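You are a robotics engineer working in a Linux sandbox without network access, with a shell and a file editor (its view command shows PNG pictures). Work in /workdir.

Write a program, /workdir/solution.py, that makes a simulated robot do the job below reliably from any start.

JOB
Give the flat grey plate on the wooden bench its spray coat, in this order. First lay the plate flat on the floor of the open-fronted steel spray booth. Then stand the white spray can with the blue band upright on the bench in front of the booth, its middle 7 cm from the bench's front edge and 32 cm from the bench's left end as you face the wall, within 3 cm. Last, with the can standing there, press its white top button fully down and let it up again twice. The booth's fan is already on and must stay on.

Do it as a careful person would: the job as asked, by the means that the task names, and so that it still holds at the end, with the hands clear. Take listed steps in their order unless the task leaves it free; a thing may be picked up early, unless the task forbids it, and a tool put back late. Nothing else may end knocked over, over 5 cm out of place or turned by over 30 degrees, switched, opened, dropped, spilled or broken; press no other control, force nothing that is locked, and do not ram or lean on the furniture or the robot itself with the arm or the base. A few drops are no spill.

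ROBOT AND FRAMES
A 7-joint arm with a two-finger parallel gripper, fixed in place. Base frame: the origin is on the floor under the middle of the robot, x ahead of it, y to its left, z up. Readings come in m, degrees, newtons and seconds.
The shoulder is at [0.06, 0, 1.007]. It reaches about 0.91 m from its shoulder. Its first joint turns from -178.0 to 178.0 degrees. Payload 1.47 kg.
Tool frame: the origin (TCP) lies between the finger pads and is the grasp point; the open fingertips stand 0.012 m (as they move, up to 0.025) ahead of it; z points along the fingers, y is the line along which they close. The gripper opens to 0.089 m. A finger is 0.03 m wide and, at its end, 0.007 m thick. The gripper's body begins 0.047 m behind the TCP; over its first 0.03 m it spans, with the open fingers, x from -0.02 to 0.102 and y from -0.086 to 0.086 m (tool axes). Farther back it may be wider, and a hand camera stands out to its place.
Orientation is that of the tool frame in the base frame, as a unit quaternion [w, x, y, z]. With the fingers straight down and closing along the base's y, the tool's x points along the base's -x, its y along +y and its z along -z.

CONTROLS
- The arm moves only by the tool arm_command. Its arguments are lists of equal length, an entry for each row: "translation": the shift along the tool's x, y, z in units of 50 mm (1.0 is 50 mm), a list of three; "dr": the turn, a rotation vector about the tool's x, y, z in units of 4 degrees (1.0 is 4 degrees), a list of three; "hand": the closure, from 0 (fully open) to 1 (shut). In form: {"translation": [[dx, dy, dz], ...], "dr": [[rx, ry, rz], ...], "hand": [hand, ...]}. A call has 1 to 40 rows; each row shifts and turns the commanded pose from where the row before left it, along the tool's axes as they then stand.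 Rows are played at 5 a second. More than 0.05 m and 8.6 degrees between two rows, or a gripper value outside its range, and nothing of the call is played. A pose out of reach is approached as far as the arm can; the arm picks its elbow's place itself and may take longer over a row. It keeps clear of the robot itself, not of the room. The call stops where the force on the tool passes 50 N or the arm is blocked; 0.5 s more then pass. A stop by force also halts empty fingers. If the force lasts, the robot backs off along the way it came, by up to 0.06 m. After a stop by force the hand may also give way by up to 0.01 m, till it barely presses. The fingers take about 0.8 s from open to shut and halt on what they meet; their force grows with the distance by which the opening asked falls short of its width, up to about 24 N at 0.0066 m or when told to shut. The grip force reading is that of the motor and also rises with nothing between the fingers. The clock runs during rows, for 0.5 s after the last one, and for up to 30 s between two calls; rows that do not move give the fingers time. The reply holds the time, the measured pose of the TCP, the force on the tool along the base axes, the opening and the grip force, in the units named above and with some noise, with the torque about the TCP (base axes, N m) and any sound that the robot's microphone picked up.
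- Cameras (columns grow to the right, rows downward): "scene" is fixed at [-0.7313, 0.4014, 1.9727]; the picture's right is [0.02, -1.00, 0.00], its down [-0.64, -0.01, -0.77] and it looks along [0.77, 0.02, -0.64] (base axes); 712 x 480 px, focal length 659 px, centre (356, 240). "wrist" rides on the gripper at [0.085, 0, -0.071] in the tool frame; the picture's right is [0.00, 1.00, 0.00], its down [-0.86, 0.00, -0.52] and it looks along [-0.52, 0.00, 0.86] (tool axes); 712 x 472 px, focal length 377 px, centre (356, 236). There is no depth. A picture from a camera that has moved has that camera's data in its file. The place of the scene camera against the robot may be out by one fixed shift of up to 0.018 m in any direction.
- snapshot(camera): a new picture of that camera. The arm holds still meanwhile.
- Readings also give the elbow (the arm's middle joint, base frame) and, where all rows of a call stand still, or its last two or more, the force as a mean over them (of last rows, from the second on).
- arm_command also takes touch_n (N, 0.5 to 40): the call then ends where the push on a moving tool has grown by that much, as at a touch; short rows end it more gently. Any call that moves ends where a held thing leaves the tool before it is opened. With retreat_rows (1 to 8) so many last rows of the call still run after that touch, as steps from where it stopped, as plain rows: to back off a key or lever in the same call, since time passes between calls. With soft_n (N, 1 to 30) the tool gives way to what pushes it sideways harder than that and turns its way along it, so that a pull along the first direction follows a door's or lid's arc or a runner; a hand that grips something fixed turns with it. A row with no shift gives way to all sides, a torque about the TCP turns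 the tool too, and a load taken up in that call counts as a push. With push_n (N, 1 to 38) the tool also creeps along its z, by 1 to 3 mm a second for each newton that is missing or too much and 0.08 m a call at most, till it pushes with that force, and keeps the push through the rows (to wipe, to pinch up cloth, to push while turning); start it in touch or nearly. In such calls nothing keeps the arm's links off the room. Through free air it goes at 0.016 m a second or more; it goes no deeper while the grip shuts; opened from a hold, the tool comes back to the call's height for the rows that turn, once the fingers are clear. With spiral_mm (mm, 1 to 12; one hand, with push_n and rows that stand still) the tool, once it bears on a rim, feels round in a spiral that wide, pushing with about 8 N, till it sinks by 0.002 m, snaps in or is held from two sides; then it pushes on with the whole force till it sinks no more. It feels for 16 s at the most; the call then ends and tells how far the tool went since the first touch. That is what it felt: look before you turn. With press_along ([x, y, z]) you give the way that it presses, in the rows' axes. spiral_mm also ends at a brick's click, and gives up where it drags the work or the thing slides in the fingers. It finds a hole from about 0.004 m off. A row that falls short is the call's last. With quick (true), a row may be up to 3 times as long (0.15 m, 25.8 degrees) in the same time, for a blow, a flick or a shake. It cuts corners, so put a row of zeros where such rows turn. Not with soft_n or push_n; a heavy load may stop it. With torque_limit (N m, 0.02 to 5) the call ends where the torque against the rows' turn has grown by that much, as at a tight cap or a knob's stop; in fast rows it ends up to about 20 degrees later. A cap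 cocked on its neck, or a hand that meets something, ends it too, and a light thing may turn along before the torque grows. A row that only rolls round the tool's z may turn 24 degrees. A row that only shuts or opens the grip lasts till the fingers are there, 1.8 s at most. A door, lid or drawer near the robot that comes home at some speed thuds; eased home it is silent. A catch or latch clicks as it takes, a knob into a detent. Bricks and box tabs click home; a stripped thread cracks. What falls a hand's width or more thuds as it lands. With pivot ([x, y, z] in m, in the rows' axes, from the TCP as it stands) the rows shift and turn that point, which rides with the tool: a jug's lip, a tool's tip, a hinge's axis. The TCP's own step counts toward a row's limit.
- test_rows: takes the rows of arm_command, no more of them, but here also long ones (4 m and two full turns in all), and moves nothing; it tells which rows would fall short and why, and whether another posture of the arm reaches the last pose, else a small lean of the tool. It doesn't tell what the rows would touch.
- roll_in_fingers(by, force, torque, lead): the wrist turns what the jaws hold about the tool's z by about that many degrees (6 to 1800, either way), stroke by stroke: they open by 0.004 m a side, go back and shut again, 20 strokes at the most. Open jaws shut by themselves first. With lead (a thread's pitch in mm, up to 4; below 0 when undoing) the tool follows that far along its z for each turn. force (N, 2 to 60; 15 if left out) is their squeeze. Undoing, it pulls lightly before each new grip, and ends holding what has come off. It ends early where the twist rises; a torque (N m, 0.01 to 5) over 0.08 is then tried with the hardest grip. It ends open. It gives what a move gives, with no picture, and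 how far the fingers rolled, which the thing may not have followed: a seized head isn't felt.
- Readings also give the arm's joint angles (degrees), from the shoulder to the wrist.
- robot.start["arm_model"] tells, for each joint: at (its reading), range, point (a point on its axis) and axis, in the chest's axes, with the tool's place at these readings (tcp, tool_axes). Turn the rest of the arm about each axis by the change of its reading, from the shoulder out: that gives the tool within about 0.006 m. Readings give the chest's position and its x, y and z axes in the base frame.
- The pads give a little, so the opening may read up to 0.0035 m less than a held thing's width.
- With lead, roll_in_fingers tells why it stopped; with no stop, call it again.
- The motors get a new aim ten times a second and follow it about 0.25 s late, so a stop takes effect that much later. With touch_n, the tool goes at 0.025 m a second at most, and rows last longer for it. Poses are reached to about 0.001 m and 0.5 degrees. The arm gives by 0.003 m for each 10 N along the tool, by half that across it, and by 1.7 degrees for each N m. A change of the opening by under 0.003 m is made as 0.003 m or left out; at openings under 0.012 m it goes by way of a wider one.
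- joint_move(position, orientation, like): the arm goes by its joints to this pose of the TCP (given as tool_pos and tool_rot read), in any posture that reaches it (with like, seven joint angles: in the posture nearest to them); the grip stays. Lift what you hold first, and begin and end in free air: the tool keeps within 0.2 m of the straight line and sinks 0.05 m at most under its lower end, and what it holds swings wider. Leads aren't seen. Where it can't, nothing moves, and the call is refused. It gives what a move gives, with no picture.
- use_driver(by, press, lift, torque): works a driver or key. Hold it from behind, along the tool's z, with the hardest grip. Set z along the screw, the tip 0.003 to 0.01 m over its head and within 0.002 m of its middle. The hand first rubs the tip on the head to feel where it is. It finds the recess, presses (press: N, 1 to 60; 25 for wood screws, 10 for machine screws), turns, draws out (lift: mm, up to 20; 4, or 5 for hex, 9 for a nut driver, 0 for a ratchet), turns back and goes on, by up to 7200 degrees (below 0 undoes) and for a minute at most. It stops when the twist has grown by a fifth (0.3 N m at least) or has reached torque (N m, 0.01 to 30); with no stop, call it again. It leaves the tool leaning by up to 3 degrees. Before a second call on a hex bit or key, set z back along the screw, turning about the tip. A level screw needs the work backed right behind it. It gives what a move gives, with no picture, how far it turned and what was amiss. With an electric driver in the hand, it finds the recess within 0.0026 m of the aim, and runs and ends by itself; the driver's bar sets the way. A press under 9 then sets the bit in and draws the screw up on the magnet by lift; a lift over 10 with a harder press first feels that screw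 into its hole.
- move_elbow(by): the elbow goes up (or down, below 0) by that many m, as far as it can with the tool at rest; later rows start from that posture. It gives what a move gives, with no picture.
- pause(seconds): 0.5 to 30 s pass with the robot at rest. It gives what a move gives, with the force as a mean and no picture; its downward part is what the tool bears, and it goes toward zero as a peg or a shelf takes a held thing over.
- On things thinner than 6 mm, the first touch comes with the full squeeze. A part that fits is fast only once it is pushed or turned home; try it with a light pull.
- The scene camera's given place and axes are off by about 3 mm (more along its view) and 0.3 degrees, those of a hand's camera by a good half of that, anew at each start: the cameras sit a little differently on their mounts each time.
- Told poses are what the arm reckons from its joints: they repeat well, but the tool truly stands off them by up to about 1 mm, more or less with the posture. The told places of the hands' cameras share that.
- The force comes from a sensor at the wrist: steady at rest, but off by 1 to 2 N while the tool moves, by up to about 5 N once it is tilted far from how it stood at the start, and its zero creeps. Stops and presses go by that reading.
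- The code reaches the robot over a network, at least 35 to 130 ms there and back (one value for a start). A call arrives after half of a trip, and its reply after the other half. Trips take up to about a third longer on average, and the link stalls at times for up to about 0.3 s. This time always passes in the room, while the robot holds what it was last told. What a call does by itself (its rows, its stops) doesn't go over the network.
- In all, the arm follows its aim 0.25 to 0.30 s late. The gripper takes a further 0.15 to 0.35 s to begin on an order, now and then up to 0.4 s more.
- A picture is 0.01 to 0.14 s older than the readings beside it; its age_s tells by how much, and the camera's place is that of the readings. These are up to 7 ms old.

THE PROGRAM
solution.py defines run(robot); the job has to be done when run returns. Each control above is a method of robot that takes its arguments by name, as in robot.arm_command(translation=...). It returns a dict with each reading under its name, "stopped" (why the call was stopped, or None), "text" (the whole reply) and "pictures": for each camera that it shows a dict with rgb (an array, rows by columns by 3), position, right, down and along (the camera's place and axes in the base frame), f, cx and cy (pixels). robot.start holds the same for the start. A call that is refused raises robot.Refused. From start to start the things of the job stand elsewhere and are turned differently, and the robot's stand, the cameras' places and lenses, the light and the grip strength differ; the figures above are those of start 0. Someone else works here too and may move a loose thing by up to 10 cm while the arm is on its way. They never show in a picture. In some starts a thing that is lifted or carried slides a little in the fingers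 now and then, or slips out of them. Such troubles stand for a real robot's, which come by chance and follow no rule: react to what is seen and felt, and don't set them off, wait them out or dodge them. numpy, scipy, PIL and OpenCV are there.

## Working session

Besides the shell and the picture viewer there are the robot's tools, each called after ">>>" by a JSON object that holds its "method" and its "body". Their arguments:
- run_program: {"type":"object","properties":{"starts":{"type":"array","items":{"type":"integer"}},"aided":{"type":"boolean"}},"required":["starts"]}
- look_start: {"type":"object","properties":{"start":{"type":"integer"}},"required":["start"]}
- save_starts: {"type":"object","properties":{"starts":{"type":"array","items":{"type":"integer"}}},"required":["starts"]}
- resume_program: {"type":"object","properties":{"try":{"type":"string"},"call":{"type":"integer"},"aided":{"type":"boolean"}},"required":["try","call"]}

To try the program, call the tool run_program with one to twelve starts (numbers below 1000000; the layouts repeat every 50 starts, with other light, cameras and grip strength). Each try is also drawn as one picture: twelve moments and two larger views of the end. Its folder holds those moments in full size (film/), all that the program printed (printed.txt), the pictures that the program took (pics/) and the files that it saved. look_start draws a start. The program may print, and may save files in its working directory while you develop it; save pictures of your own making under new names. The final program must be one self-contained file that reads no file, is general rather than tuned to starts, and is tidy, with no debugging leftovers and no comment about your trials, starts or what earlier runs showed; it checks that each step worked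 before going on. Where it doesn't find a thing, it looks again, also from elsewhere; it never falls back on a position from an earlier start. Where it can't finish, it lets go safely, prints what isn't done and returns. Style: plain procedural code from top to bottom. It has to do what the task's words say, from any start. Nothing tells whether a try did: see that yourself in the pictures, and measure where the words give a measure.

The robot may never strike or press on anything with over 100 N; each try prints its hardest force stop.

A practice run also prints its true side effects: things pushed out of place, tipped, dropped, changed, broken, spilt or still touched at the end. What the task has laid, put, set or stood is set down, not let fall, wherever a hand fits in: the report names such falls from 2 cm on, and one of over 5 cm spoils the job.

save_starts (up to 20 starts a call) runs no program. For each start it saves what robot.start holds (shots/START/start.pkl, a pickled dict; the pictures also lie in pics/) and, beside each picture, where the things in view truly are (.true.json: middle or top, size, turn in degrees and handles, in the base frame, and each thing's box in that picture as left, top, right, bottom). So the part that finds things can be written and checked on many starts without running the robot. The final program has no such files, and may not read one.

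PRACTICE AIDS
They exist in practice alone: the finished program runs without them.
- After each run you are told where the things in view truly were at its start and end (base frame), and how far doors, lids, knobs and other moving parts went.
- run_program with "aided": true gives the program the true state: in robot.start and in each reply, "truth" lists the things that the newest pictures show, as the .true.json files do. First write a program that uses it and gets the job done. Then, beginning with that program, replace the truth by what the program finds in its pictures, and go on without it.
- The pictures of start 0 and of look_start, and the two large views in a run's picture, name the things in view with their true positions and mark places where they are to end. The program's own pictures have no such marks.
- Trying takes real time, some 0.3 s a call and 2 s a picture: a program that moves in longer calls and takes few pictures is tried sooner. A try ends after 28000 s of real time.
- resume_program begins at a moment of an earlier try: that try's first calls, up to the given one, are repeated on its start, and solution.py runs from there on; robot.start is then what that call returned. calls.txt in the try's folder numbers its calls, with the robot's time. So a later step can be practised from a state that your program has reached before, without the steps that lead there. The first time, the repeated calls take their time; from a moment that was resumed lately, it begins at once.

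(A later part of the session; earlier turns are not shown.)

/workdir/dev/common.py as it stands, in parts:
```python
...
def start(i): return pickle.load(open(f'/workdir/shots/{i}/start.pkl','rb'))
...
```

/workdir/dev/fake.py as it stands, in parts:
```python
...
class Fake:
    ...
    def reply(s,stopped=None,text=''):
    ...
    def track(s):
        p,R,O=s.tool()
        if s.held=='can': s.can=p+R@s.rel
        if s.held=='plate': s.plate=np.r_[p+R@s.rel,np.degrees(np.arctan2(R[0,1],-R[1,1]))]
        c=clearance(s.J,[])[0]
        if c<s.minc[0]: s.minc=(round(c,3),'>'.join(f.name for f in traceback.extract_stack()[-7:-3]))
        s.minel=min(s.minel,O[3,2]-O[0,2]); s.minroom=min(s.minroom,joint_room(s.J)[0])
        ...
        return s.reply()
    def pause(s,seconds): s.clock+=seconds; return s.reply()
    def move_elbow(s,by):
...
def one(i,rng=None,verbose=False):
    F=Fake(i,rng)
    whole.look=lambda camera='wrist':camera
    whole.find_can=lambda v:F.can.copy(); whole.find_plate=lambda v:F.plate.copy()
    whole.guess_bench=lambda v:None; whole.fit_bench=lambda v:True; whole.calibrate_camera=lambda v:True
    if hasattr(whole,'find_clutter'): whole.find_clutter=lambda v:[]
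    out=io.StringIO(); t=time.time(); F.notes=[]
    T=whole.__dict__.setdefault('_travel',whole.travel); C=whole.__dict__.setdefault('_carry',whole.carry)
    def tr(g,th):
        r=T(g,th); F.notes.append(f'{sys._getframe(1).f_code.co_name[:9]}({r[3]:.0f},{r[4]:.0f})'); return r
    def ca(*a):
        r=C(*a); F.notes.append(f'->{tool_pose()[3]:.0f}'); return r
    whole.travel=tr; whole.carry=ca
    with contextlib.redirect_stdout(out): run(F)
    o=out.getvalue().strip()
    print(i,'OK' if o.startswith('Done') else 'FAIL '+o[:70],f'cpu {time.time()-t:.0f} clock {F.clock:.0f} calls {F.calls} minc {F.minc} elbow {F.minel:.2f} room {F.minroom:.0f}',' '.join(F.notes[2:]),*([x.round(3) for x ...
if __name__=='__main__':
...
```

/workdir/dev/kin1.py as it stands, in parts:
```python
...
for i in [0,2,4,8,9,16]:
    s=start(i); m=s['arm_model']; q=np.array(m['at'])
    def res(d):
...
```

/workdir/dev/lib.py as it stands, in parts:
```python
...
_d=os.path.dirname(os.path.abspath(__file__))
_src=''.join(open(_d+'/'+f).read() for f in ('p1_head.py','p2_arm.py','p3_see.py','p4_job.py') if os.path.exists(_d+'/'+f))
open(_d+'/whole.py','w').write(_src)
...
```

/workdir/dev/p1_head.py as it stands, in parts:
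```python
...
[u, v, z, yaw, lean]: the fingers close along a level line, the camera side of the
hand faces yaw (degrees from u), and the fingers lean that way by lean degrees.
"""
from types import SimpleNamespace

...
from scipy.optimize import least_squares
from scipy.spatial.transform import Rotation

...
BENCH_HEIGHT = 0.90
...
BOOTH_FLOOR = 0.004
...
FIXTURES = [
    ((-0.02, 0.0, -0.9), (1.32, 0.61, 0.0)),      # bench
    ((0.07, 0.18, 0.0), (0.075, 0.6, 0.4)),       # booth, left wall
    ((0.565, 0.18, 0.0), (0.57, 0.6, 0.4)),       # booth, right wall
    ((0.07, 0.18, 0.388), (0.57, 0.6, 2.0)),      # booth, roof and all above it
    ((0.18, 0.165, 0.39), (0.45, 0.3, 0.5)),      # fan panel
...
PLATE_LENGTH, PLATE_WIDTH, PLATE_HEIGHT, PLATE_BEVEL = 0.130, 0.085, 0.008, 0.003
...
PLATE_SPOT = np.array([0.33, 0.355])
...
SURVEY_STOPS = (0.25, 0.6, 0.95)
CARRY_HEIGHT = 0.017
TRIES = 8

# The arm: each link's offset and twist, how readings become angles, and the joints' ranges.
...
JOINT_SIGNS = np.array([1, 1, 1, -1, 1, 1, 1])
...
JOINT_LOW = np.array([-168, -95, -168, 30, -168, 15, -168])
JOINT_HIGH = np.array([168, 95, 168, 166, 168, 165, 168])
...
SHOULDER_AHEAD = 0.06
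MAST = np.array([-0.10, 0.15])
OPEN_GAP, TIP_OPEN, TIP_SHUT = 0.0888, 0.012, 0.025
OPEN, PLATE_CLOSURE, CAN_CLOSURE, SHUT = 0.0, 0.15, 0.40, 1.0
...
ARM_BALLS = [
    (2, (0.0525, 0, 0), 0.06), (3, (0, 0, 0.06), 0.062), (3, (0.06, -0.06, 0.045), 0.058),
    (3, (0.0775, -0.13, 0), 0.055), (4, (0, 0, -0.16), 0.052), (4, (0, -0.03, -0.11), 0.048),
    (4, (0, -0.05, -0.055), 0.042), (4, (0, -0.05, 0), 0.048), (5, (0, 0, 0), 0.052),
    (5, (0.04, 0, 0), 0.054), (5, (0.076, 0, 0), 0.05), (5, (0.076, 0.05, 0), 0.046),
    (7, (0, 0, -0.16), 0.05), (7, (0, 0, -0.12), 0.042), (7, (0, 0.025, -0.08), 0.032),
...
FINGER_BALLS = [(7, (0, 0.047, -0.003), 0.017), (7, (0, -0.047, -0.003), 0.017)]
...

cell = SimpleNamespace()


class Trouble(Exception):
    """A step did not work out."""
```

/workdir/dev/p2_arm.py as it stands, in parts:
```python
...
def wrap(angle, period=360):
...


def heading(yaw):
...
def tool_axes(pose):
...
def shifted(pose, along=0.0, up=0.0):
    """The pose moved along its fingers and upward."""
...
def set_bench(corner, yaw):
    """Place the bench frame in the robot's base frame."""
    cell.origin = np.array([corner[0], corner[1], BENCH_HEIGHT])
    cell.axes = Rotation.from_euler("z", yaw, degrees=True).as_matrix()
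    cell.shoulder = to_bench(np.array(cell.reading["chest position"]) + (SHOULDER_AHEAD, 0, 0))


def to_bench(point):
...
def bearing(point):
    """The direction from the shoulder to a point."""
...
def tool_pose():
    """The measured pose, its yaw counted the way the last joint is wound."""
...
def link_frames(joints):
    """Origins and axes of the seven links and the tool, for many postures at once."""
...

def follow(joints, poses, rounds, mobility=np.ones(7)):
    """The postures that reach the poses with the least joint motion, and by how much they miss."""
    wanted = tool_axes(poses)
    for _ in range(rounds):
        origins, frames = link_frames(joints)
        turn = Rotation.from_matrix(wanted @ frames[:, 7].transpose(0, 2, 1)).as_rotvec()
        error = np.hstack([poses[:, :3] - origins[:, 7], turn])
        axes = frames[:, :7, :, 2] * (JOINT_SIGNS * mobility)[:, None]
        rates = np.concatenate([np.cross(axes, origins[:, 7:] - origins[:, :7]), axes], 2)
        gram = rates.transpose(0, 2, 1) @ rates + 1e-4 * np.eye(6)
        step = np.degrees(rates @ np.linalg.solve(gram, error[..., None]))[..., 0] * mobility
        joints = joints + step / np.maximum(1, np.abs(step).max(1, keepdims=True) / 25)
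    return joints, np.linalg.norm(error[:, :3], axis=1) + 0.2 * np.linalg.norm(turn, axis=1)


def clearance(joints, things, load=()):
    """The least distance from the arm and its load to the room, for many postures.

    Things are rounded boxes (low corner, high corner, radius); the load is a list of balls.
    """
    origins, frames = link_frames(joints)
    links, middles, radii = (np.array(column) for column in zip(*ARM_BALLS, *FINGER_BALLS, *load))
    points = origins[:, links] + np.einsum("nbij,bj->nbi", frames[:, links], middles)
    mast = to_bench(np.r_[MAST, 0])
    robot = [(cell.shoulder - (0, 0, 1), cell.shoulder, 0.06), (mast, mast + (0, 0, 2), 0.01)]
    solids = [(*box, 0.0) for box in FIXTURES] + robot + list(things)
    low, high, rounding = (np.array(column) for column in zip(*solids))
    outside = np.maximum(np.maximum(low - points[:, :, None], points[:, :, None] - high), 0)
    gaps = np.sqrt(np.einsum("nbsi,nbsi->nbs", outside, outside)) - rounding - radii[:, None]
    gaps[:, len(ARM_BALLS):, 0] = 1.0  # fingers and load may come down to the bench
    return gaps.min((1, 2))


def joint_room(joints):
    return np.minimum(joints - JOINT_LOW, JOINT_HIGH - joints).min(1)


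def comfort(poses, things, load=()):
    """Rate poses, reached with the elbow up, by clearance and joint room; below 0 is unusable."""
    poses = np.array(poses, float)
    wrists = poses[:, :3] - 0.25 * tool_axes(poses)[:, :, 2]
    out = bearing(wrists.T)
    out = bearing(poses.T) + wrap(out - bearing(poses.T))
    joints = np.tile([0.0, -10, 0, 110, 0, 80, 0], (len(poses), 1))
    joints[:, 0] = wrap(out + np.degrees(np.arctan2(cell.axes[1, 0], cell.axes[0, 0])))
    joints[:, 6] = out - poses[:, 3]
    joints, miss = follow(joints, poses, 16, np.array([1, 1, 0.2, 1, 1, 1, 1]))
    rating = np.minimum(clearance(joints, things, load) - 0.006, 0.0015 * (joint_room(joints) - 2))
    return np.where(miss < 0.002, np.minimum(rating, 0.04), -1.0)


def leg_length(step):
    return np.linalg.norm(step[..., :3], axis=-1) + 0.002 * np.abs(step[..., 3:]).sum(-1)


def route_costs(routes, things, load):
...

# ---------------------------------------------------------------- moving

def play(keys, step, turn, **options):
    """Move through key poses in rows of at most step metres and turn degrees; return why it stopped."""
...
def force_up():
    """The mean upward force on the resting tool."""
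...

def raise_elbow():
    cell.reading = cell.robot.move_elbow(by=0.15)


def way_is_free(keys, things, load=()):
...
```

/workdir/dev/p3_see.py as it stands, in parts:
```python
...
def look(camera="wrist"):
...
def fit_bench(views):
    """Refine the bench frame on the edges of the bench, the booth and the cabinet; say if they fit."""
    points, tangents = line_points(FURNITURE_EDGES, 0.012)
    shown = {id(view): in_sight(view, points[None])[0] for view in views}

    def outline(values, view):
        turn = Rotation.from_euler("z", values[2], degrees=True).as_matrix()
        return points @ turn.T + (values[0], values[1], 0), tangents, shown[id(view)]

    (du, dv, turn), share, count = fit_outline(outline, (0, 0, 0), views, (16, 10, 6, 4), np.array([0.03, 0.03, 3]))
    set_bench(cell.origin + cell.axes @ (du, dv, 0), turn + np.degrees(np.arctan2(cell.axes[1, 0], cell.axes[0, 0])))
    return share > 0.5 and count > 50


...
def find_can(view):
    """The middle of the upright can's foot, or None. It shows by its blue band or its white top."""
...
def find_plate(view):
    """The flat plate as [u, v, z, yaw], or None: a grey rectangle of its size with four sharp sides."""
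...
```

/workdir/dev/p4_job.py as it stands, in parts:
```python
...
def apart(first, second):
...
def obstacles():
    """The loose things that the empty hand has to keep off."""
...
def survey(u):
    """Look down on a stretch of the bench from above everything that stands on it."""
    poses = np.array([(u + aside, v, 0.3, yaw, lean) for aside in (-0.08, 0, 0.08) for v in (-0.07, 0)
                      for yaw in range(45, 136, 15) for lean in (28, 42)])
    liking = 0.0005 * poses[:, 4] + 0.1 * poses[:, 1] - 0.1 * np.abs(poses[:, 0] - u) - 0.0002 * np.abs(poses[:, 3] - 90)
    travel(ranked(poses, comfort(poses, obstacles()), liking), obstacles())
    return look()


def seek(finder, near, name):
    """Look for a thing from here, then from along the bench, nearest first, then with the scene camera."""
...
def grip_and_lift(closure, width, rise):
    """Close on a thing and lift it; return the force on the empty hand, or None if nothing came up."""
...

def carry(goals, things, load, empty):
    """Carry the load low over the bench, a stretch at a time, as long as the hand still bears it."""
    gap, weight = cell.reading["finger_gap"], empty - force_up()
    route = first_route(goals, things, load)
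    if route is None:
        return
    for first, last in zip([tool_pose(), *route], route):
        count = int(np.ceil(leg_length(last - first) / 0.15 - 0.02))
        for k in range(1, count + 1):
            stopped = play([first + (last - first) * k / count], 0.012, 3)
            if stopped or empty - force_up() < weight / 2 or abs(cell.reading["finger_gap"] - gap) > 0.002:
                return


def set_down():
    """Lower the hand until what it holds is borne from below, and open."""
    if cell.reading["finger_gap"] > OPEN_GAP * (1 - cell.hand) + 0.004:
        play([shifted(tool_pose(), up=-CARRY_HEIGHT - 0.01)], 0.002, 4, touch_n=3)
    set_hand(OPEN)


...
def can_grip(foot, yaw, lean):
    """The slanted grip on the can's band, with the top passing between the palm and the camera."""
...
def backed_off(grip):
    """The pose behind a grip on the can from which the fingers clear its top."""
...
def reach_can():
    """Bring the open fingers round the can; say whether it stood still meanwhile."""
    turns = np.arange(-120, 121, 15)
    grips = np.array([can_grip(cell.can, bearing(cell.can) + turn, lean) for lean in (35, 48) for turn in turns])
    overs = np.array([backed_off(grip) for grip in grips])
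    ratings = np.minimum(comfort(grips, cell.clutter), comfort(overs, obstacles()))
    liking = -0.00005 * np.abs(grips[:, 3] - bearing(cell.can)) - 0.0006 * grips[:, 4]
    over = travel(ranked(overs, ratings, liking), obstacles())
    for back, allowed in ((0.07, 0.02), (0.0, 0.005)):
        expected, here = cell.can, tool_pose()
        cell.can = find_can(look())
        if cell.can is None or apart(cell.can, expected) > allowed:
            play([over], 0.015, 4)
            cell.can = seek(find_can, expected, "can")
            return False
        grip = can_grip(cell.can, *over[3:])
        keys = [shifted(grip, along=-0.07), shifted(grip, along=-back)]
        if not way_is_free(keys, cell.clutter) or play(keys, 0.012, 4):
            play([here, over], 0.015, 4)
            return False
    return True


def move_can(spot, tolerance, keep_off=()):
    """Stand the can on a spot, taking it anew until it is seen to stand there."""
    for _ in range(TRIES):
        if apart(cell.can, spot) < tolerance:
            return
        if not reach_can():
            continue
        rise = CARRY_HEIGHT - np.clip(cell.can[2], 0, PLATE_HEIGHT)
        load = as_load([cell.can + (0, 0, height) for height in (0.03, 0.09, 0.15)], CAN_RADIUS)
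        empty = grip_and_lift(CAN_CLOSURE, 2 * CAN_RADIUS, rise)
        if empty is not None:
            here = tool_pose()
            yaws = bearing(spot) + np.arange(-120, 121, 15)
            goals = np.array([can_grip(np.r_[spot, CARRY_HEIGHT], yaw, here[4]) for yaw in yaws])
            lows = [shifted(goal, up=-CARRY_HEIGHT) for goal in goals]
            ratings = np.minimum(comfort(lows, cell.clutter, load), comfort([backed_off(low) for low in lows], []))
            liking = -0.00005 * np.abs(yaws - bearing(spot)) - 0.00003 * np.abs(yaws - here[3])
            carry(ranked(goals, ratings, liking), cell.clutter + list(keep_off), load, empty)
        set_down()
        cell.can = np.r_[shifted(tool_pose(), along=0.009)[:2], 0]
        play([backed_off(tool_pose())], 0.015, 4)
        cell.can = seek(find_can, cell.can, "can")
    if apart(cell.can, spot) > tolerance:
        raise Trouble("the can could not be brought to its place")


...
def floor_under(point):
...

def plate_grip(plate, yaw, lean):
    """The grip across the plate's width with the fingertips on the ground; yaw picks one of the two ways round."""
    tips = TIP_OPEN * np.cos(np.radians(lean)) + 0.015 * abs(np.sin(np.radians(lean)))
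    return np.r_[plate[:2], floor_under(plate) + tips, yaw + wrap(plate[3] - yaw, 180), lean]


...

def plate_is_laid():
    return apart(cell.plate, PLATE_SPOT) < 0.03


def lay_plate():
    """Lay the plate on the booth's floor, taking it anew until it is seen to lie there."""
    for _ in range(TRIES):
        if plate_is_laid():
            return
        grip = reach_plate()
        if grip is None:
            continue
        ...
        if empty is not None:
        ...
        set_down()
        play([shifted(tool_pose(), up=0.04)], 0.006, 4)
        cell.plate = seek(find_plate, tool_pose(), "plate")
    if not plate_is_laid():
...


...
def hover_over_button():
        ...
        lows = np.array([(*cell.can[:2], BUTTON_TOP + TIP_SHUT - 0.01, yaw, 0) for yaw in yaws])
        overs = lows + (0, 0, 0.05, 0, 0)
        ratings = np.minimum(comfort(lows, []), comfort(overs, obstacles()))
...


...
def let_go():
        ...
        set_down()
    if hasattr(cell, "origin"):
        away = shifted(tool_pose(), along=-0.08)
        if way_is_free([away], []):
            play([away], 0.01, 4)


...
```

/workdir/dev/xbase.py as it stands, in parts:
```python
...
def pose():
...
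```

```bash
cd /workdir/dev; cp p2_arm.py p2_old.py; python - <<'E'
from common import *
print([(j['at'],j['range']) for j in start(0)['arm_model']['joints']] if 'joints' in start(0)['arm_model'] else start(0)['arm_model'])
s=open('p1_head.py').read()
s=s.replace("MAST = np.array([-0.10, 0.15])\n","""MAST = [((-0.10, 0.17, 0.7), (-0.10, 0.17, 1.5), 0.025)]
MAST += [((-0.07, y, 1.51), (-0.07, y, 1.51), 0.052) for y in (0.115, 0.17, 0.225)]
""")
s=s.replace("from scipy.spatial.transform","from scipy.sparse.csgraph import dijkstra\nfrom scipy.spatial.transform")
s=s.replace("cell = SimpleNamespace()","cell = SimpleNamespace()\nrng = np.random.default_rng(0)")
s=s.replace("""hand faces yaw (degrees from u), and the fingers lean that way by lean degrees.
""","""hand faces yaw (degrees from u), and the fingers lean that way by lean degrees.
A station is a pose followed by the seven joint angles that reach it.
""")
open('p1_head.py','w').write(s)
s=open('p2_arm.py').read()
a=s.index("def clearance("); b=s.index("# ---------------------------------------------------------------- moving")
s=s[:a]+'''def clearance(joints, things, load=()):
    """The least distance from the arm and its load to the room, for many postures.

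    Things are rounded boxes (low corner, high corner, radius); the load is a list of balls.
    """
    origins, frames = link_frames(joints)
    links, middles, radii = (np.array(column) for column in zip(*ARM_BALLS, *FINGER_BALLS, *load))
    points = origins[:, links] + np.einsum("nbij,bj->nbi", frames[:, links], middles)
    robot = [(to_bench(low), to_bench(high), radius) for low, high, radius in MAST]
    robot.append((cell.shoulder - (0, 0, 1), cell.shoulder, 0.07))
    solids = [(*box, 0.0) for box in FIXTURES] + robot + list(things)
    low, high, rounding = (np.array(column) for column in zip(*solids))
    outside = np.maximum(np.maximum(low - points[:, :, None], points[:, :, None] - high), 0)
    gaps = np.sqrt(np.einsum("nbsi,nbsi->nbs", outside, outside)) - rounding - radii[:, None]
    gaps[:, len(ARM_BALLS):, 0] = 1.0  # fingers and load may come down to the bench
    return gaps.min((1, 2))


def joint_room(joints):
    return np.minimum(joints - JOINT_LOW, JOINT_HIGH - joints).min(1)


def strain(joints, miss, things, load=(), least_gap=0.007):
    """How cramped postures are, by clearance, joint room and elbow height; infinite where unusable."""
    gap, room = clearance(joints, things, load), joint_room(joints)
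    elbow_rise = link_frames(joints)[0][:, 3, 2] - cell.shoulder[2]
    shortfalls = np.maximum([(0.045 - gap) / 0.02, (22 - room) / 15, (0.15 - elbow_rise) / 0.15], 0)
    return np.where((gap > least_gap) & (room > 0) & (miss < 0.002), (shortfalls ** 2).sum(0), np.inf)


def slide(joints, firsts, lasts, things, least_gap=0.007):
    """The greatest strain on short straight moves in rows, where the arm places its elbow itself."""
    worst = np.zeros(len(joints))
    for share in (0.25, 0.5, 0.75, 1):
        joints, miss = follow(joints, firsts + share * (lasts - firsts), 3)
        worst = np.maximum(worst, strain(joints, miss, things, least_gap=least_gap))
    return worst


def swing_elbow(joints):
    return joints + rng.normal(0, (35, 0, 30, 0, 15, 0, 15), joints.shape)


def goals_at(poses, dislikes, things, load=(), then=None):
    """The least costly stations at the poses, with the elbow in various places, and their costs.

    then gives, for each pose, the end of the straight move that is to follow, and the things to mind on it.
    """
    poses = np.array(poses, float)
    wrists = poses[:, :3] - 0.25 * tool_axes(poses)[:, :, 2]
    out = bearing(poses.T) + wrap(bearing(wrists.T) - bearing(poses.T))
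    joints = np.tile([0.0, -10, 0, 110, 0, 80, 0], (len(poses), 1))
    joints[:, 0], joints[:, 6] = wrap(out + cell.yaw), out - poses[:, 3]
    joints = follow(joints, poses, 14)[0]
    which = np.tile(np.arange(len(poses)), max(10, 600 // len(poses)))
    joints, miss = follow(swing_elbow(joints[which]), poses[which], 9)
    costs = strain(joints, miss, things, load)
    if then is not None:
        costs = np.maximum(costs, slide(joints, poses[which], np.array(then[0])[which], then[1]))
    costs += np.array(dislikes)[which]
    best = np.argsort(costs + rng.uniform(0, 0.8, len(costs)))[:40]
    best = best[np.isfinite(costs[best])]
    return np.c_[poses[which], joints][best], costs[best]


def leg_length(step):
    """The length of a step between stations, with turns of the tool and the joints counted as way."""
    way = np.linalg.norm(step[..., :3], axis=-1) + 0.0015 * np.abs(step[..., 3:5]).sum(-1)
    return np.maximum(way, 0.003 * np.abs(step[..., 5:]).max(-1))


def make_leg(first, last, things, load, least_gap):
    """Closely spaced stations on the straight line between two stations, and the cost of that way."""
    count = int(leg_length(last - first) / 0.022) + 1
    stations = np.linspace(first, last, count + 1)
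    stations[:, 5:], miss = follow(stations[:, 5:], stations[:, :5], 5)
    steps = leg_length(np.diff(stations, axis=0))
    cost = steps @ (1 + strain(stations[1:, 5:], miss[1:], things, load, least_gap)) + 0.05
    return stations[1:], cost if steps.max() < 0.04 else np.inf


def sample_vias(here, goals, load, count):
    """Random stations between here and the goals; a load stays level and over the bench."""
    ends = goals[rng.integers(len(goals), size=count)]
    shares = rng.uniform(-0.3, 1.3, (count, 1)) + rng.normal(0, 0.25, (count, 1)) * (np.arange(12) >= 3)
    vias = here + (ends - here) * shares.clip(0, 1)
    detours = rng.uniform((-0.12, -0.32, 0, -60, -25), (0.12, 0.08, 0.25, 60, 15), (count, 5))
    detours *= rng.random((count, 5)) < (0.4, 0.8, 0.6, 0.4, 0.4)
    vias[:, :5] += detours * ((1, 1, 0, 1, 0) if load else 1)
    if load:
        vias[:, 1] = np.maximum(vias[:, 1], rng.uniform(0.05, 0.1, count))
    vias[::2, 5:] = swing_elbow(vias[::2, 5:])
    vias[:, 5:], miss = follow(vias[:, 5:], vias[:, :5], 9)
    return vias[miss < 0.002]


def plan_route(goals, goal_costs, things, load=()):
    """Legs of stations to the cheapest goal, or None: a search over random vias that tests legs as needed."""
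    here = np.r_[tool_pose(), cell.reading["joint angles"]]
    least_gap = min(0.005, clearance(here[None, 5:], things, load)[0] - 0.003)
    nodes = np.vstack([here, goals, sample_vias(here, goals, load, 400)])
    strains = np.r_[0, strain(nodes[1:, 5:], 0, things, load)]
    nodes, strains = nodes[np.isfinite(strains)], strains[np.isfinite(strains)]
    lengths = leg_length(nodes[:, None] - nodes)
    hopes = lengths * (1.2 + lengths + (strains[:, None] + strains) / 2) + 0.05
    known, legs = np.full(hopes.shape, np.inf), {}
    for turn in range(400):
        settle = turn >= 40 and np.isfinite(dijkstra(known, indices=0)[1:len(goals) + 1].min())
        totals, before = dijkstra(known if settle else hopes, indices=0, return_predecessors=True)
        path = [1 + np.argmin(totals[1:len(goals) + 1] + goal_costs)]
        if not np.isfinite(totals[path[0]]):
            break
        while path[0]:
            path.insert(0, before[path[0]])
        pairs = list(zip(path, path[1:]))
        if all(pair in legs for pair in pairs):
            return [legs[pair] for pair in pairs]
        for pair in set(pairs) - set(legs):
            legs[pair], known[pair] = make_leg(*nodes[list(pair)], things, load, least_gap)
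            hopes[pair] = known[pair]
    return None


'''+s[b:]
a=s.index("def raise_elbow(")
s=s[:a]+'''def slide_to(pose, things):
    """Move straight to a nearby pose if the way is free; say whether the hand got there."""
    free = slide(np.array([cell.reading["joint angles"]]), tool_pose()[None], pose[None], things, 0.002)
    return np.isfinite(free[0]) and not play([pose], 0.012, 4)


def hop(station):
    """Go by the joints to a nearby station; return why it stopped."""
    x, y, z, w = Rotation.from_matrix(cell.axes @ tool_axes(station[:5])).as_quat().tolist()
    try:
        cell.reading = cell.robot.joint_move(position=(cell.origin + cell.axes @ station[:3]).tolist(),
                                             orientation=[w, x, y, z], like=station[5:].tolist())
    except cell.robot.Refused as refusal:
        return str(refusal)
    return cell.reading["stopped"]


def travel(poses, dislikes, things, then=None):
    """Take the empty hand on a free route to the best of the poses, and return that one."""
    for _ in range(4):
        goals, costs = goals_at(poses, dislikes, things, then=then)
        route = plan_route(goals, costs, things) if len(goals) else None
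        if route is None:
            continue
        stops = [station for leg in route for k, (station, gap) in enumerate(zip(leg, clearance(leg[:, 5:], things)))
                 if gap < 0.03 or (len(leg) - k) % 4 == 1]
        if not any(hop(station) for station in stops):
            return stops[-1][:5]
    raise Trouble("the hand found no free way")


'''
s=s.replace("def follow(joints, poses, rounds, mobility=np.ones(7)):","def follow(joints, poses, rounds):").replace("(JOINT_SIGNS * mobility)[:, None]","JOINT_SIGNS[:, None]").replace("[..., 0] * mobility","[..., 0]")
s=s.replace("    cell.origin = np.array([corner[0], corner[1], BENCH_HEIGHT])\n","    cell.origin, cell.yaw = np.array([corner[0], corner[1], BENCH_HEIGHT]), yaw\n")
open('p2_arm.py','w').write(s)
s=open('p3_see.py').read()
s=s.replace("turn + np.degrees(np.arctan2(cell.axes[1, 0], cell.axes[0, 0])))","cell.yaw + turn)")
open('p3_see.py','w').write(s)

s=open('p4_job.py').read()
def swap(a,b,new):
    global s
    i=s.index(a); j=s.index(b,i); s=s[:i]+new+s[j:]
swap("    liking = 0.0005 * poses","    return look()","""    dislikes = 4 * np.abs(poses[:, 0] - u) - 4 * poses[:, 1] + 0.01 * np.abs(poses[:, 3] - 90) - 0.02 * poses[:, 4]
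    travel(poses, dislikes, obstacles())
""")
swap("def carry(","def set_down",'''def carry(goals, costs, things, load, empty):
    """Carry the load low over the bench in short steps, as long as the hand still bears it."""
    gap, weight = cell.reading["finger_gap"], empty - force_up()
    route = plan_route(goals, costs, things, load) if len(goals) else None
    for station in np.vstack(route) if route else ():
        if hop(station) or abs(cell.reading["finger_gap"] - gap) > 0.002:
            return
        if empty - cell.reading["wrist_force"][2] < weight / 2 and empty - force_up() < weight / 2:
            return


''')
swap("    overs = np.array([backed_off(grip)","def move_can",'''    dislikes = 0.003 * np.abs(grips[:, 3] - bearing(cell.can)) + 0.03 * grips[:, 4]
    over = travel([backed_off(grip) for grip in grips], dislikes, obstacles(), (grips, cell.clutter))
    for back, allowed in ((0.07, 0.02), (0.0, 0.005)):
        expected, cell.can = cell.can, find_can(look())
        if cell.can is None or apart(cell.can, expected) > allowed:
            play([over], 0.015, 4)
            cell.can = seek(find_can, expected, "can")
            return False
        if not slide_to(shifted(can_grip(cell.can, *over[3:]), along=-back), cell.clutter):
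            play([over], 0.015, 4)
            return False
    return True


''')
swap("            here = tool_pose()\n            yaws","        set_down()",'''            yaws = bearing(spot) + np.arange(-120, 121, 15)
            poses = [can_grip(np.r_[spot, CARRY_HEIGHT], yaw, tool_pose()[4]) for yaw in yaws]
            then = [backed_off(shifted(pose, up=-CARRY_HEIGHT)) for pose in poses], cell.clutter
            things = cell.clutter + list(keep_off)
            carry(*goals_at(poses, np.zeros(len(poses)), things, load, then), things, load, empty)
''')
swap("def plate_grip(","def plate_is_laid",'''def plate_grip(plate, yaw, lean, offset):
    """The grip across the plate's width, offset along it, with the fingertips on the ground.

    yaw only picks one of the ways round.
    """
    yaw += wrap(plate[3] - yaw, 180)
    tips = TIP_OPEN * np.cos(np.radians(lean)) + 0.014 * abs(np.sin(np.radians(lean)))
    middle = plate[:3] + offset * heading(yaw)
    return np.r_[middle[:2], floor_under(middle) + tips, yaw, lean]


def booth_goals(lean, offset):
    """Stations from which to lay the plate, held with that lean and offset, in the booth; their costs; the load."""
    yaws = bearing(PLATE_SPOT) + np.arange(-165, 166, 15)
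    lows = np.array([plate_grip(np.r_[PLATE_SPOT, 0, yaw], yaw, lean, offset) for yaw in yaws])
    poses = lows + (0, 0, CARRY_HEIGHT - BOOTH_FLOOR, 0, 0)
    load = [(7, (along - offset, aside, 0) @ tool_axes((0, 0, 0, 0, lean)), 0.012)
            for along in (-0.055, 0, 0.055) for aside in (-0.033, 0.033)]
    then = lows + (0, 0, PLATE_LOOK_HEIGHT, 0, 0), obstacles()
    return *goals_at(poses, np.zeros(len(poses)), obstacles(), load, then), load


def reach_plate():
    """Bring the open fingers down on both sides of the plate; return the grip's lean and offset, or None."""
    leans = {lean: min(booth_goals(lean, 0)[1], default=np.inf) + 0.08 * abs(lean) for lean in (0, 10, -10, 20, -20)}
    ways = [(bearing(cell.plate) + turn, lean, offset) for turn in (0, 180, -180) for lean in leans
            for offset in (0, 0.018, -0.018, 0.035, -0.035)]
    grips = np.array([plate_grip(cell.plate, *way) for way in ways])
    overs = grips + (0, 0, PLATE_LOOK_HEIGHT if floor_under(cell.plate) else 0.13, 0, 0)
    over = travel(overs, [leans[lean] + 40 * abs(offset) for _, lean, offset in ways], obstacles(), (grips, obstacles()))
    way = ways[np.linalg.norm(overs - over, axis=1).argmin()]
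    for allowed in (0.02, 0.006, 0.002):
        expected, cell.plate = cell.plate, find_plate(look())
        if cell.plate is None or apart(cell.plate, expected) > allowed or abs(wrap(cell.plate[3] - expected[3], 180)) > 8:
            play([over], 0.015, 4)
            cell.plate = seek(find_plate, expected, "plate")
            return None
        grip = plate_grip(cell.plate, over[3], *way[1:])
        if not slide_to(shifted(grip, up=0.018), obstacles()):
            play([over], 0.015, 4)
            return None
    play([shifted(grip, up=-0.005)], 0.002, 4, touch_n=3)
    if tool_pose()[2] > grip[2] + 0.0035:
        play([shifted(grip, up=PLATE_LOOK_HEIGHT)], 0.01, 4)
        return None
    play([shifted(tool_pose(), up=0.002)], 0.002, 4)
    return way[1:]


''')
swap("        grip = reach_plate()","        cell.plate = seek(find_plate, tool_pose()",'''        hold = reach_plate()
        if hold is None:
            continue
        empty = grip_and_lift(PLATE_CLOSURE, PLATE_WIDTH, CARRY_HEIGHT - floor_under(tool_pose()))
        if empty is not None:
            goals, costs, load = booth_goals(*hold)
            carry(goals, costs, obstacles(), load, empty)
        set_down()
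        play([shifted(tool_pose(), up=PLATE_LOOK_HEIGHT)], 0.006, 4)
''')
swap("        overs = lows + (0, 0, 0.05","        cell.can = seek(find_can, expected",'''        over = travel(lows + (0, 0, 0.05, 0, 0), np.zeros(len(lows)), obstacles(), (lows, []))
''')
s=s.replace("""        away = shifted(tool_pose(), along=-0.08)
        if way_is_free([away], []):
            play([away], 0.01, 4)
""","""        slide_to(shifted(tool_pose(), along=-0.08), [])
""")
open('p4_job.py','w').write(s)
s=open('p1_head.py').read()
s=s.replace("CARRY_HEIGHT = 0.017\n","CARRY_HEIGHT = 0.017\nPLATE_LOOK_HEIGHT = 0.035\n")
open('p1_head.py','w').write(s)

s=open('fake.py').read()
s=s.replace("    def pause(s,seconds)","""    def joint_move(s,position,orientation,like):
        J0=s.J.copy()
        for k in (0.25,0.5,0.75,1):
            s.J=J0+k*(np.array(like)-J0); s.track()
            if s.held: s.minz=min(getattr(s,'minz',1),getattr(s,s.held)[2]-(0.013 if s.held=='plate' else 0)*0)
        s.clock+=1.0; return s.reply()
    def pause(s,seconds)""")
s=s.replace("def tr(g,th):\n        r=T(g,th)","def tr(*a):\n        r=T(*a)").replace("s.minc=(round(c,3)","s.minc=(float(round(c,3))").replace("elbow {F.minel:.2f}","minz {getattr(F,\"minz\",0):.3f} elbow {F.minel:.2f}")
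open('fake.py','w').write(s)
E
cat > fk.sh <<'E'
#!/bin/bash
export OMP_NUM_THREADS=1 OPENBLAS_NUM_THREADS=1; cd /workdir/dev; python -c "import lib"
python fake.py "$@" $(seq 0 14) > /tmp/f1 2>&1 & sleep 3; python fake.py "$@" $(seq 15 29) > /tmp/f2 2>&1; wait; cat /tmp/f1 /tmp/f2
E
chmod +x fk.sh; ./fk.sh
```

```text
{'at': [83.39, -18.22, 0.44, 82.41, 0.09, 115.86, -96.14], 'range': [[-175.0, 175.0], [-116.0, 118.0], [-175.0, 175.0], [-3.0, 181.0], [-175.0, 175.0], [-95.0, 178.0], [-175.0, 175.0]], 'point': [[0.06, 0.0, 0.0], [0.06, 0.0, 0.0], [0.0495, -0.091, 0.2783], [0.0548, -0.0414, 0.2947], [0.0839, 0.2316, 0.5136], [0.0839, 0.2316, 0.5136], [0.0921, 0.3071, 0.4166]], 'axis': [[0.0, 0.0, 1.0], [-0.9933, 0.1151, 0.0], [-0.036, -0.3106, 0.9499], [-0.9942, 0.1079, -0.0024], [0.0961, 0.8951, 0.4355], [-0.9942, 0.1073, -0.001], [0.0009, -0.0009, -1.0]], 'slides': [False, False, False, False, False, False, False], 'tcp': [0.0923, 0.3069, 0.2668], 'tool_axes': [[-1.0, 0.0003, -0.0009], [0.0003, 1.0, -0.0009], [0.0009, -0.0009, -1.0]]}
0 OK cpu 3 clock 159 calls 161 minc (0.008, 'survey>tr>travel><genexpr>') minz 0.015 elbow 0.16 room 15 reach_can(153,35) ->160 reach_pla(133,10) ->114 reach_can(160,35) ->159 hover_ove(159,0) hover_ove(159,0) survey(90,42)
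1 OK cpu 3 clock 236 calls 238 minc (-0.005, 'run>lay_plate>ca>carry') minz 0.015 elbow 0.12 room 14 reach_can(83,35) ->163 reach_pla(-99,-10) ->235 reach_can(163,35) ->164 hover_ove(164,0) hover_ove(164,0) survey(90,42)
2 OK cpu 3 clock 192 calls 193 minc (0.012, 'run>lay_plate>ca>carry') minz 0.015 elbow 0.16 room 19 reach_can(74,35) ->162 reach_pla(50,0) ->70 reach_can(162,48) ->158 hover_ove(158,0) hover_ove(158,0) survey(90,42)
3 OK cpu 6 clock 238 calls 240 minc (-0.011, 'run>lay_plate>ca>carry') minz 0.015 elbow 0.13 room 14 reach_can(79,35) ->161 reach_pla(-95,-20) ->201 reach_can(161,35) ->158 hover_ove(158,0) hover_ove(158,0) survey(90,42)
4 OK cpu 8 clock 229 calls 231 minc (0.003, 'survey>tr>travel><genexpr>') minz 0.014 elbow 0.12 room 17 reach_can(88,35) ->145 reach_pla(66,20) ->66 reach_pla(66,-10) ->78 reach_can(160,35) ->158 hover_ove(158,0) hover_ove(173,0) survey(90,42)
5 OK cpu 3 clock 179 calls 181 minc (0.014, 'run>lay_plate>ca>carry') minz 0.015 elbow 0.16 room 18 reach_can(97,35) ->81 reach_pla(144,20) ->142 reach_can(156,35) ->156 hover_ove(141,0) hover_ove(156,0) survey(90,42)
6 OK cpu 5 clock 208 calls 210 minc (0.004, 'run>lay_plate>ca>carry') minz 0.014 elbow 0.11 room 8 reach_can(120,35) ->118 reach_pla(109,0) ->23 reach_can(118,35) ->86 hover_ove(26,0) hover_ove(11,0) survey(90,42)
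7 OK cpu 3 clock 243 calls 245 minc (0.013, 'reach_plate>tr>travel><genexpr>') minz 0.015 elbow 0.14 room 16 reach_can(74,35) ->169 reach_pla(-67,0) ->1 reach_can(169,35) ->163 hover_ove(163,0) hover_ove(163,0) survey(90,42)
8 OK cpu 3 clock 231 calls 233 minc (0.009, 'run>lay_plate>ca>carry') minz 0.015 elbow 0.11 room 11 reach_can(70,35) ->84 reach_pla(150,-10) ->216 reach_can(174,35) ->171 hover_ove(171,0) hover_ove(171,0) survey(90,42)
9 OK cpu 9 clock 237 calls 238 minc (0.003, 'run>lay_plate>ca>carry') minz 0.014 elbow 0.15 room 12 reach_can(86,35) ->86 reach_can(71,35) ->84 reach_pla(155,10) ->93 reach_can(144,35) ->169 hover_ove(169,0) hover_ove(169,0) survey(90,42)
10 OK cpu 3 clock 198 calls 200 minc (0.006, 'run>move_can>ca>carry') minz 0.014 elbow 0.12 room 18 reach_can(85,35) ->95 reach_pla(-10,0) ->2 reach_can(110,35) ->90 hover_ove(30,0) hover_ove(30,0) survey(90,42)
11 OK cpu 4 clock 238 calls 240 minc (-0.001, 'survey>tr>travel><genexpr>') minz 0.014 elbow 0.14 room 16 reach_can(84,35) ->154 reach_pla(-45,-10) ->238 reach_can(169,35) ->175 hover_ove(160,0) hover_ove(160,0) survey(90,42)
12 OK cpu 6 clock 232 calls 234 minc (0.01, 'reach_can>tr>travel><genexpr>') minz 0.015 elbow 0.15 room 13 reach_can(82,35) ->83 reach_pla(23,10) ->23 reach_pla(23,0) ->94 reach_can(98,35) ->53 hover_ove(23,0) hover_ove(8,0) survey(90,42)
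13 OK cpu 4 clock 196 calls 198 minc (0.012, 'survey>tr>travel><genexpr>') minz 0.015 elbow 0.12 room 10 reach_can(90,35) ->161 reach_pla(239,-20) ->231 reach_can(161,35) ->158 hover_ove(158,0) hover_ove(158,0) survey(90,42)
14 OK cpu 5 clock 185 calls 186 minc (0.008, 'run>lay_plate>ca>carry') minz 0.015 elbow 0.16 room 16 reach_can(137,48) ->175 reach_pla(87,10) ->84 reach_can(160,35) ->159 hover_ove(159,0) hover_ove(159,0) survey(90,42)
15 OK cpu 4 clock 218 calls 220 minc (-0.012, 'survey>tr>travel><genexpr>') minz 0.015 elbow 0.12 room 16 reach_can(85,35) ->169 reach_pla(166,0) ->163 reach_can(169,35) ->175 hover_ove(175,0) hover_ove(175,0) survey(90,42)
16 FAIL Stopped because the plate could not be brought into the booth. Not don cpu 27 clock 204 calls 199 minc (0.033, 'run>move_can>ca>carry') minz 0.017 elbow 0.17 room 18 reach_can(125,35) ->160 reach_pla(68,10) ->68 reach_pla(68,10) ->68 reach_pla(68,10) ->68 reach_pla(68,10) ->68 reach_pla(68,10) ->68 reach_pla(68,10) ->68 reach_pla(68,10) ->68 reach_pla(68,10) ->68
17 OK cpu 16 clock 237 calls 234 minc (0.01, 'run>lay_plate>ca>carry') minz 0.015 elbow 0.14 room 13 reach_can(124,35) ->124 reach_can(124,35) ->124 reach_can(124,35) ->124 reach_can(124,35) ->124 reach_can(139,35) ->139 reach_can(139,35) ->153 reach_pla(60,10) ->109 reach_can(153,35) ->151 hover_ove(151,0) hover_ove(166,0) survey(90,42)
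18 OK cpu 3 clock 174 calls 176 minc (-0.004, 'survey>tr>travel><genexpr>') minz 0.015 elbow 0.17 room 18 reach_can(135,35) ->160 reach_pla(163,10) ->99 reach_can(160,35) ->159 hover_ove(159,0) hover_ove(159,0) survey(90,42)
19 OK cpu 7 clock 205 calls 202 minc (-0.002, 'survey>tr>travel><genexpr>') minz 0.015 elbow 0.12 room 4 reach_can(20,48) ->20 reach_can(20,48) ->20 reach_can(20,48) ->176 reach_pla(172,10) ->81 reach_can(161,35) ->158 hover_ove(158,0) hover_ove(173,0) survey(90,42)
20 OK cpu 7 clock 218 calls 219 minc (0.013, 'reach_plate>tr>travel><genexpr>') minz 0.015 elbow 0.14 room 18 reach_can(71,35) ->71 reach_can(71,35) ->78 reach_pla(-12,0) ->15 reach_can(123,35) ->46 hover_ove(31,0) hover_ove(16,0) survey(90,42)
21 OK cpu 4 clock 224 calls 226 minc (0.009, 'run>lay_plate>ca>carry') minz 0.015 elbow 0.14 room 16 reach_can(79,35) ->154 reach_pla(4,-20) ->223 reach_can(169,35) ->175 hover_ove(160,0) hover_ove(160,0) survey(90,42)
22 OK cpu 8 clock 221 calls 223 minc (0.01, 'run>lay_plate>ca>carry') minz 0.015 elbow 0.16 room 17 reach_can(131,35) ->160 reach_pla(169,10) ->169 reach_pla(169,10) ->114 reach_can(160,35) ->159 hover_ove(159,0) hover_ove(159,0) survey(90,42)
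23 OK cpu 13 clock 199 calls 198 minc (0.019, 'survey>tr>travel><genexpr>') minz 0.015 elbow 0.15 room 21 reach_can(164,35) ->164 reach_can(164,35) ->164 reach_can(164,35) ->164 reach_can(164,35) ->174 reach_pla(208,0) ->186 reach_can(174,35) ->171 hover_ove(171,0) hover_ove(171,0) survey(90,42)
24 OK cpu 18 clock 258 calls 258 minc (0.013, 'run>lay_plate>ca>carry') minz 0.014 elbow 0.12 room 10 reach_can(82,35) ->154 reach_pla(124,20) ->124 reach_pla(124,20) ->124 reach_pla(124,20) ->124 reach_pla(124,20) ->124 reach_pla(124,20) ->103 reach_can(169,35) ->175 hover_ove(160,0) hover_ove(160,0) survey(90,42)
25 FAIL Stopped because the can could not be brought to its place. Not done: l cpu 19 clock 116 calls 107 minc (0.031, 'survey>tr>travel><genexpr>') minz 0.000 elbow 0.15 room 24 reach_can(58,35) ->58 reach_can(58,35) ->58 reach_can(58,35) ->58 reach_can(58,35) ->58 reach_can(58,35) ->58 reach_can(58,35) ->58 reach_can(58,35) ->58 reach_can(58,35) ->58
26 FAIL Stopped because the plate could not be brought into the booth. Not don cpu 26 clock 198 calls 192 minc (0.027, 'run>move_can>ca>carry') minz 0.017 elbow 0.17 room 16 reach_can(137,48) ->167 reach_pla(84,10) ->84 reach_pla(84,10) ->84 reach_pla(84,10) ->84 reach_pla(84,10) ->84 reach_pla(84,10) ->84 reach_pla(84,10) ->84 reach_pla(84,10) ->84 reach_pla(84,10) ->84
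27 OK cpu 3 clock 212 calls 214 minc (0.019, 'survey>tr>travel><genexpr>') minz 0.015 elbow 0.16 room 13 reach_can(89,35) ->82 reach_pla(-95,-10) ->-55 reach_can(172,35) ->169 hover_ove(169,0) hover_ove(154,0) survey(90,42)
28 FAIL Stopped because the plate could not be brought into the booth. Not don cpu 25 clock 221 calls 216 minc (0.019, 'reach_plate>tr>travel><genexpr>') minz 0.017 elbow 0.17 room 16 reach_can(124,35) ->116 reach_pla(72,10) ->72 reach_pla(72,10) ->72 reach_pla(72,10) ->72 reach_pla(72,10) ->72 reach_pla(72,10) ->72 reach_pla(72,10) ->72 reach_pla(72,10) ->72 reach_pla(72,10) ->72
29 OK cpu 4 clock 203 calls 205 minc (0.018, 'hover_over_button>tr>travel><genexpr>') minz 0.015 elbow 0.12 room 7 reach_can(80,35) ->154 reach_pla(-117,-20) ->-62 reach_can(169,35) ->175 hover_ove(175,0) hover_ove(175,0) survey(90,42)
```

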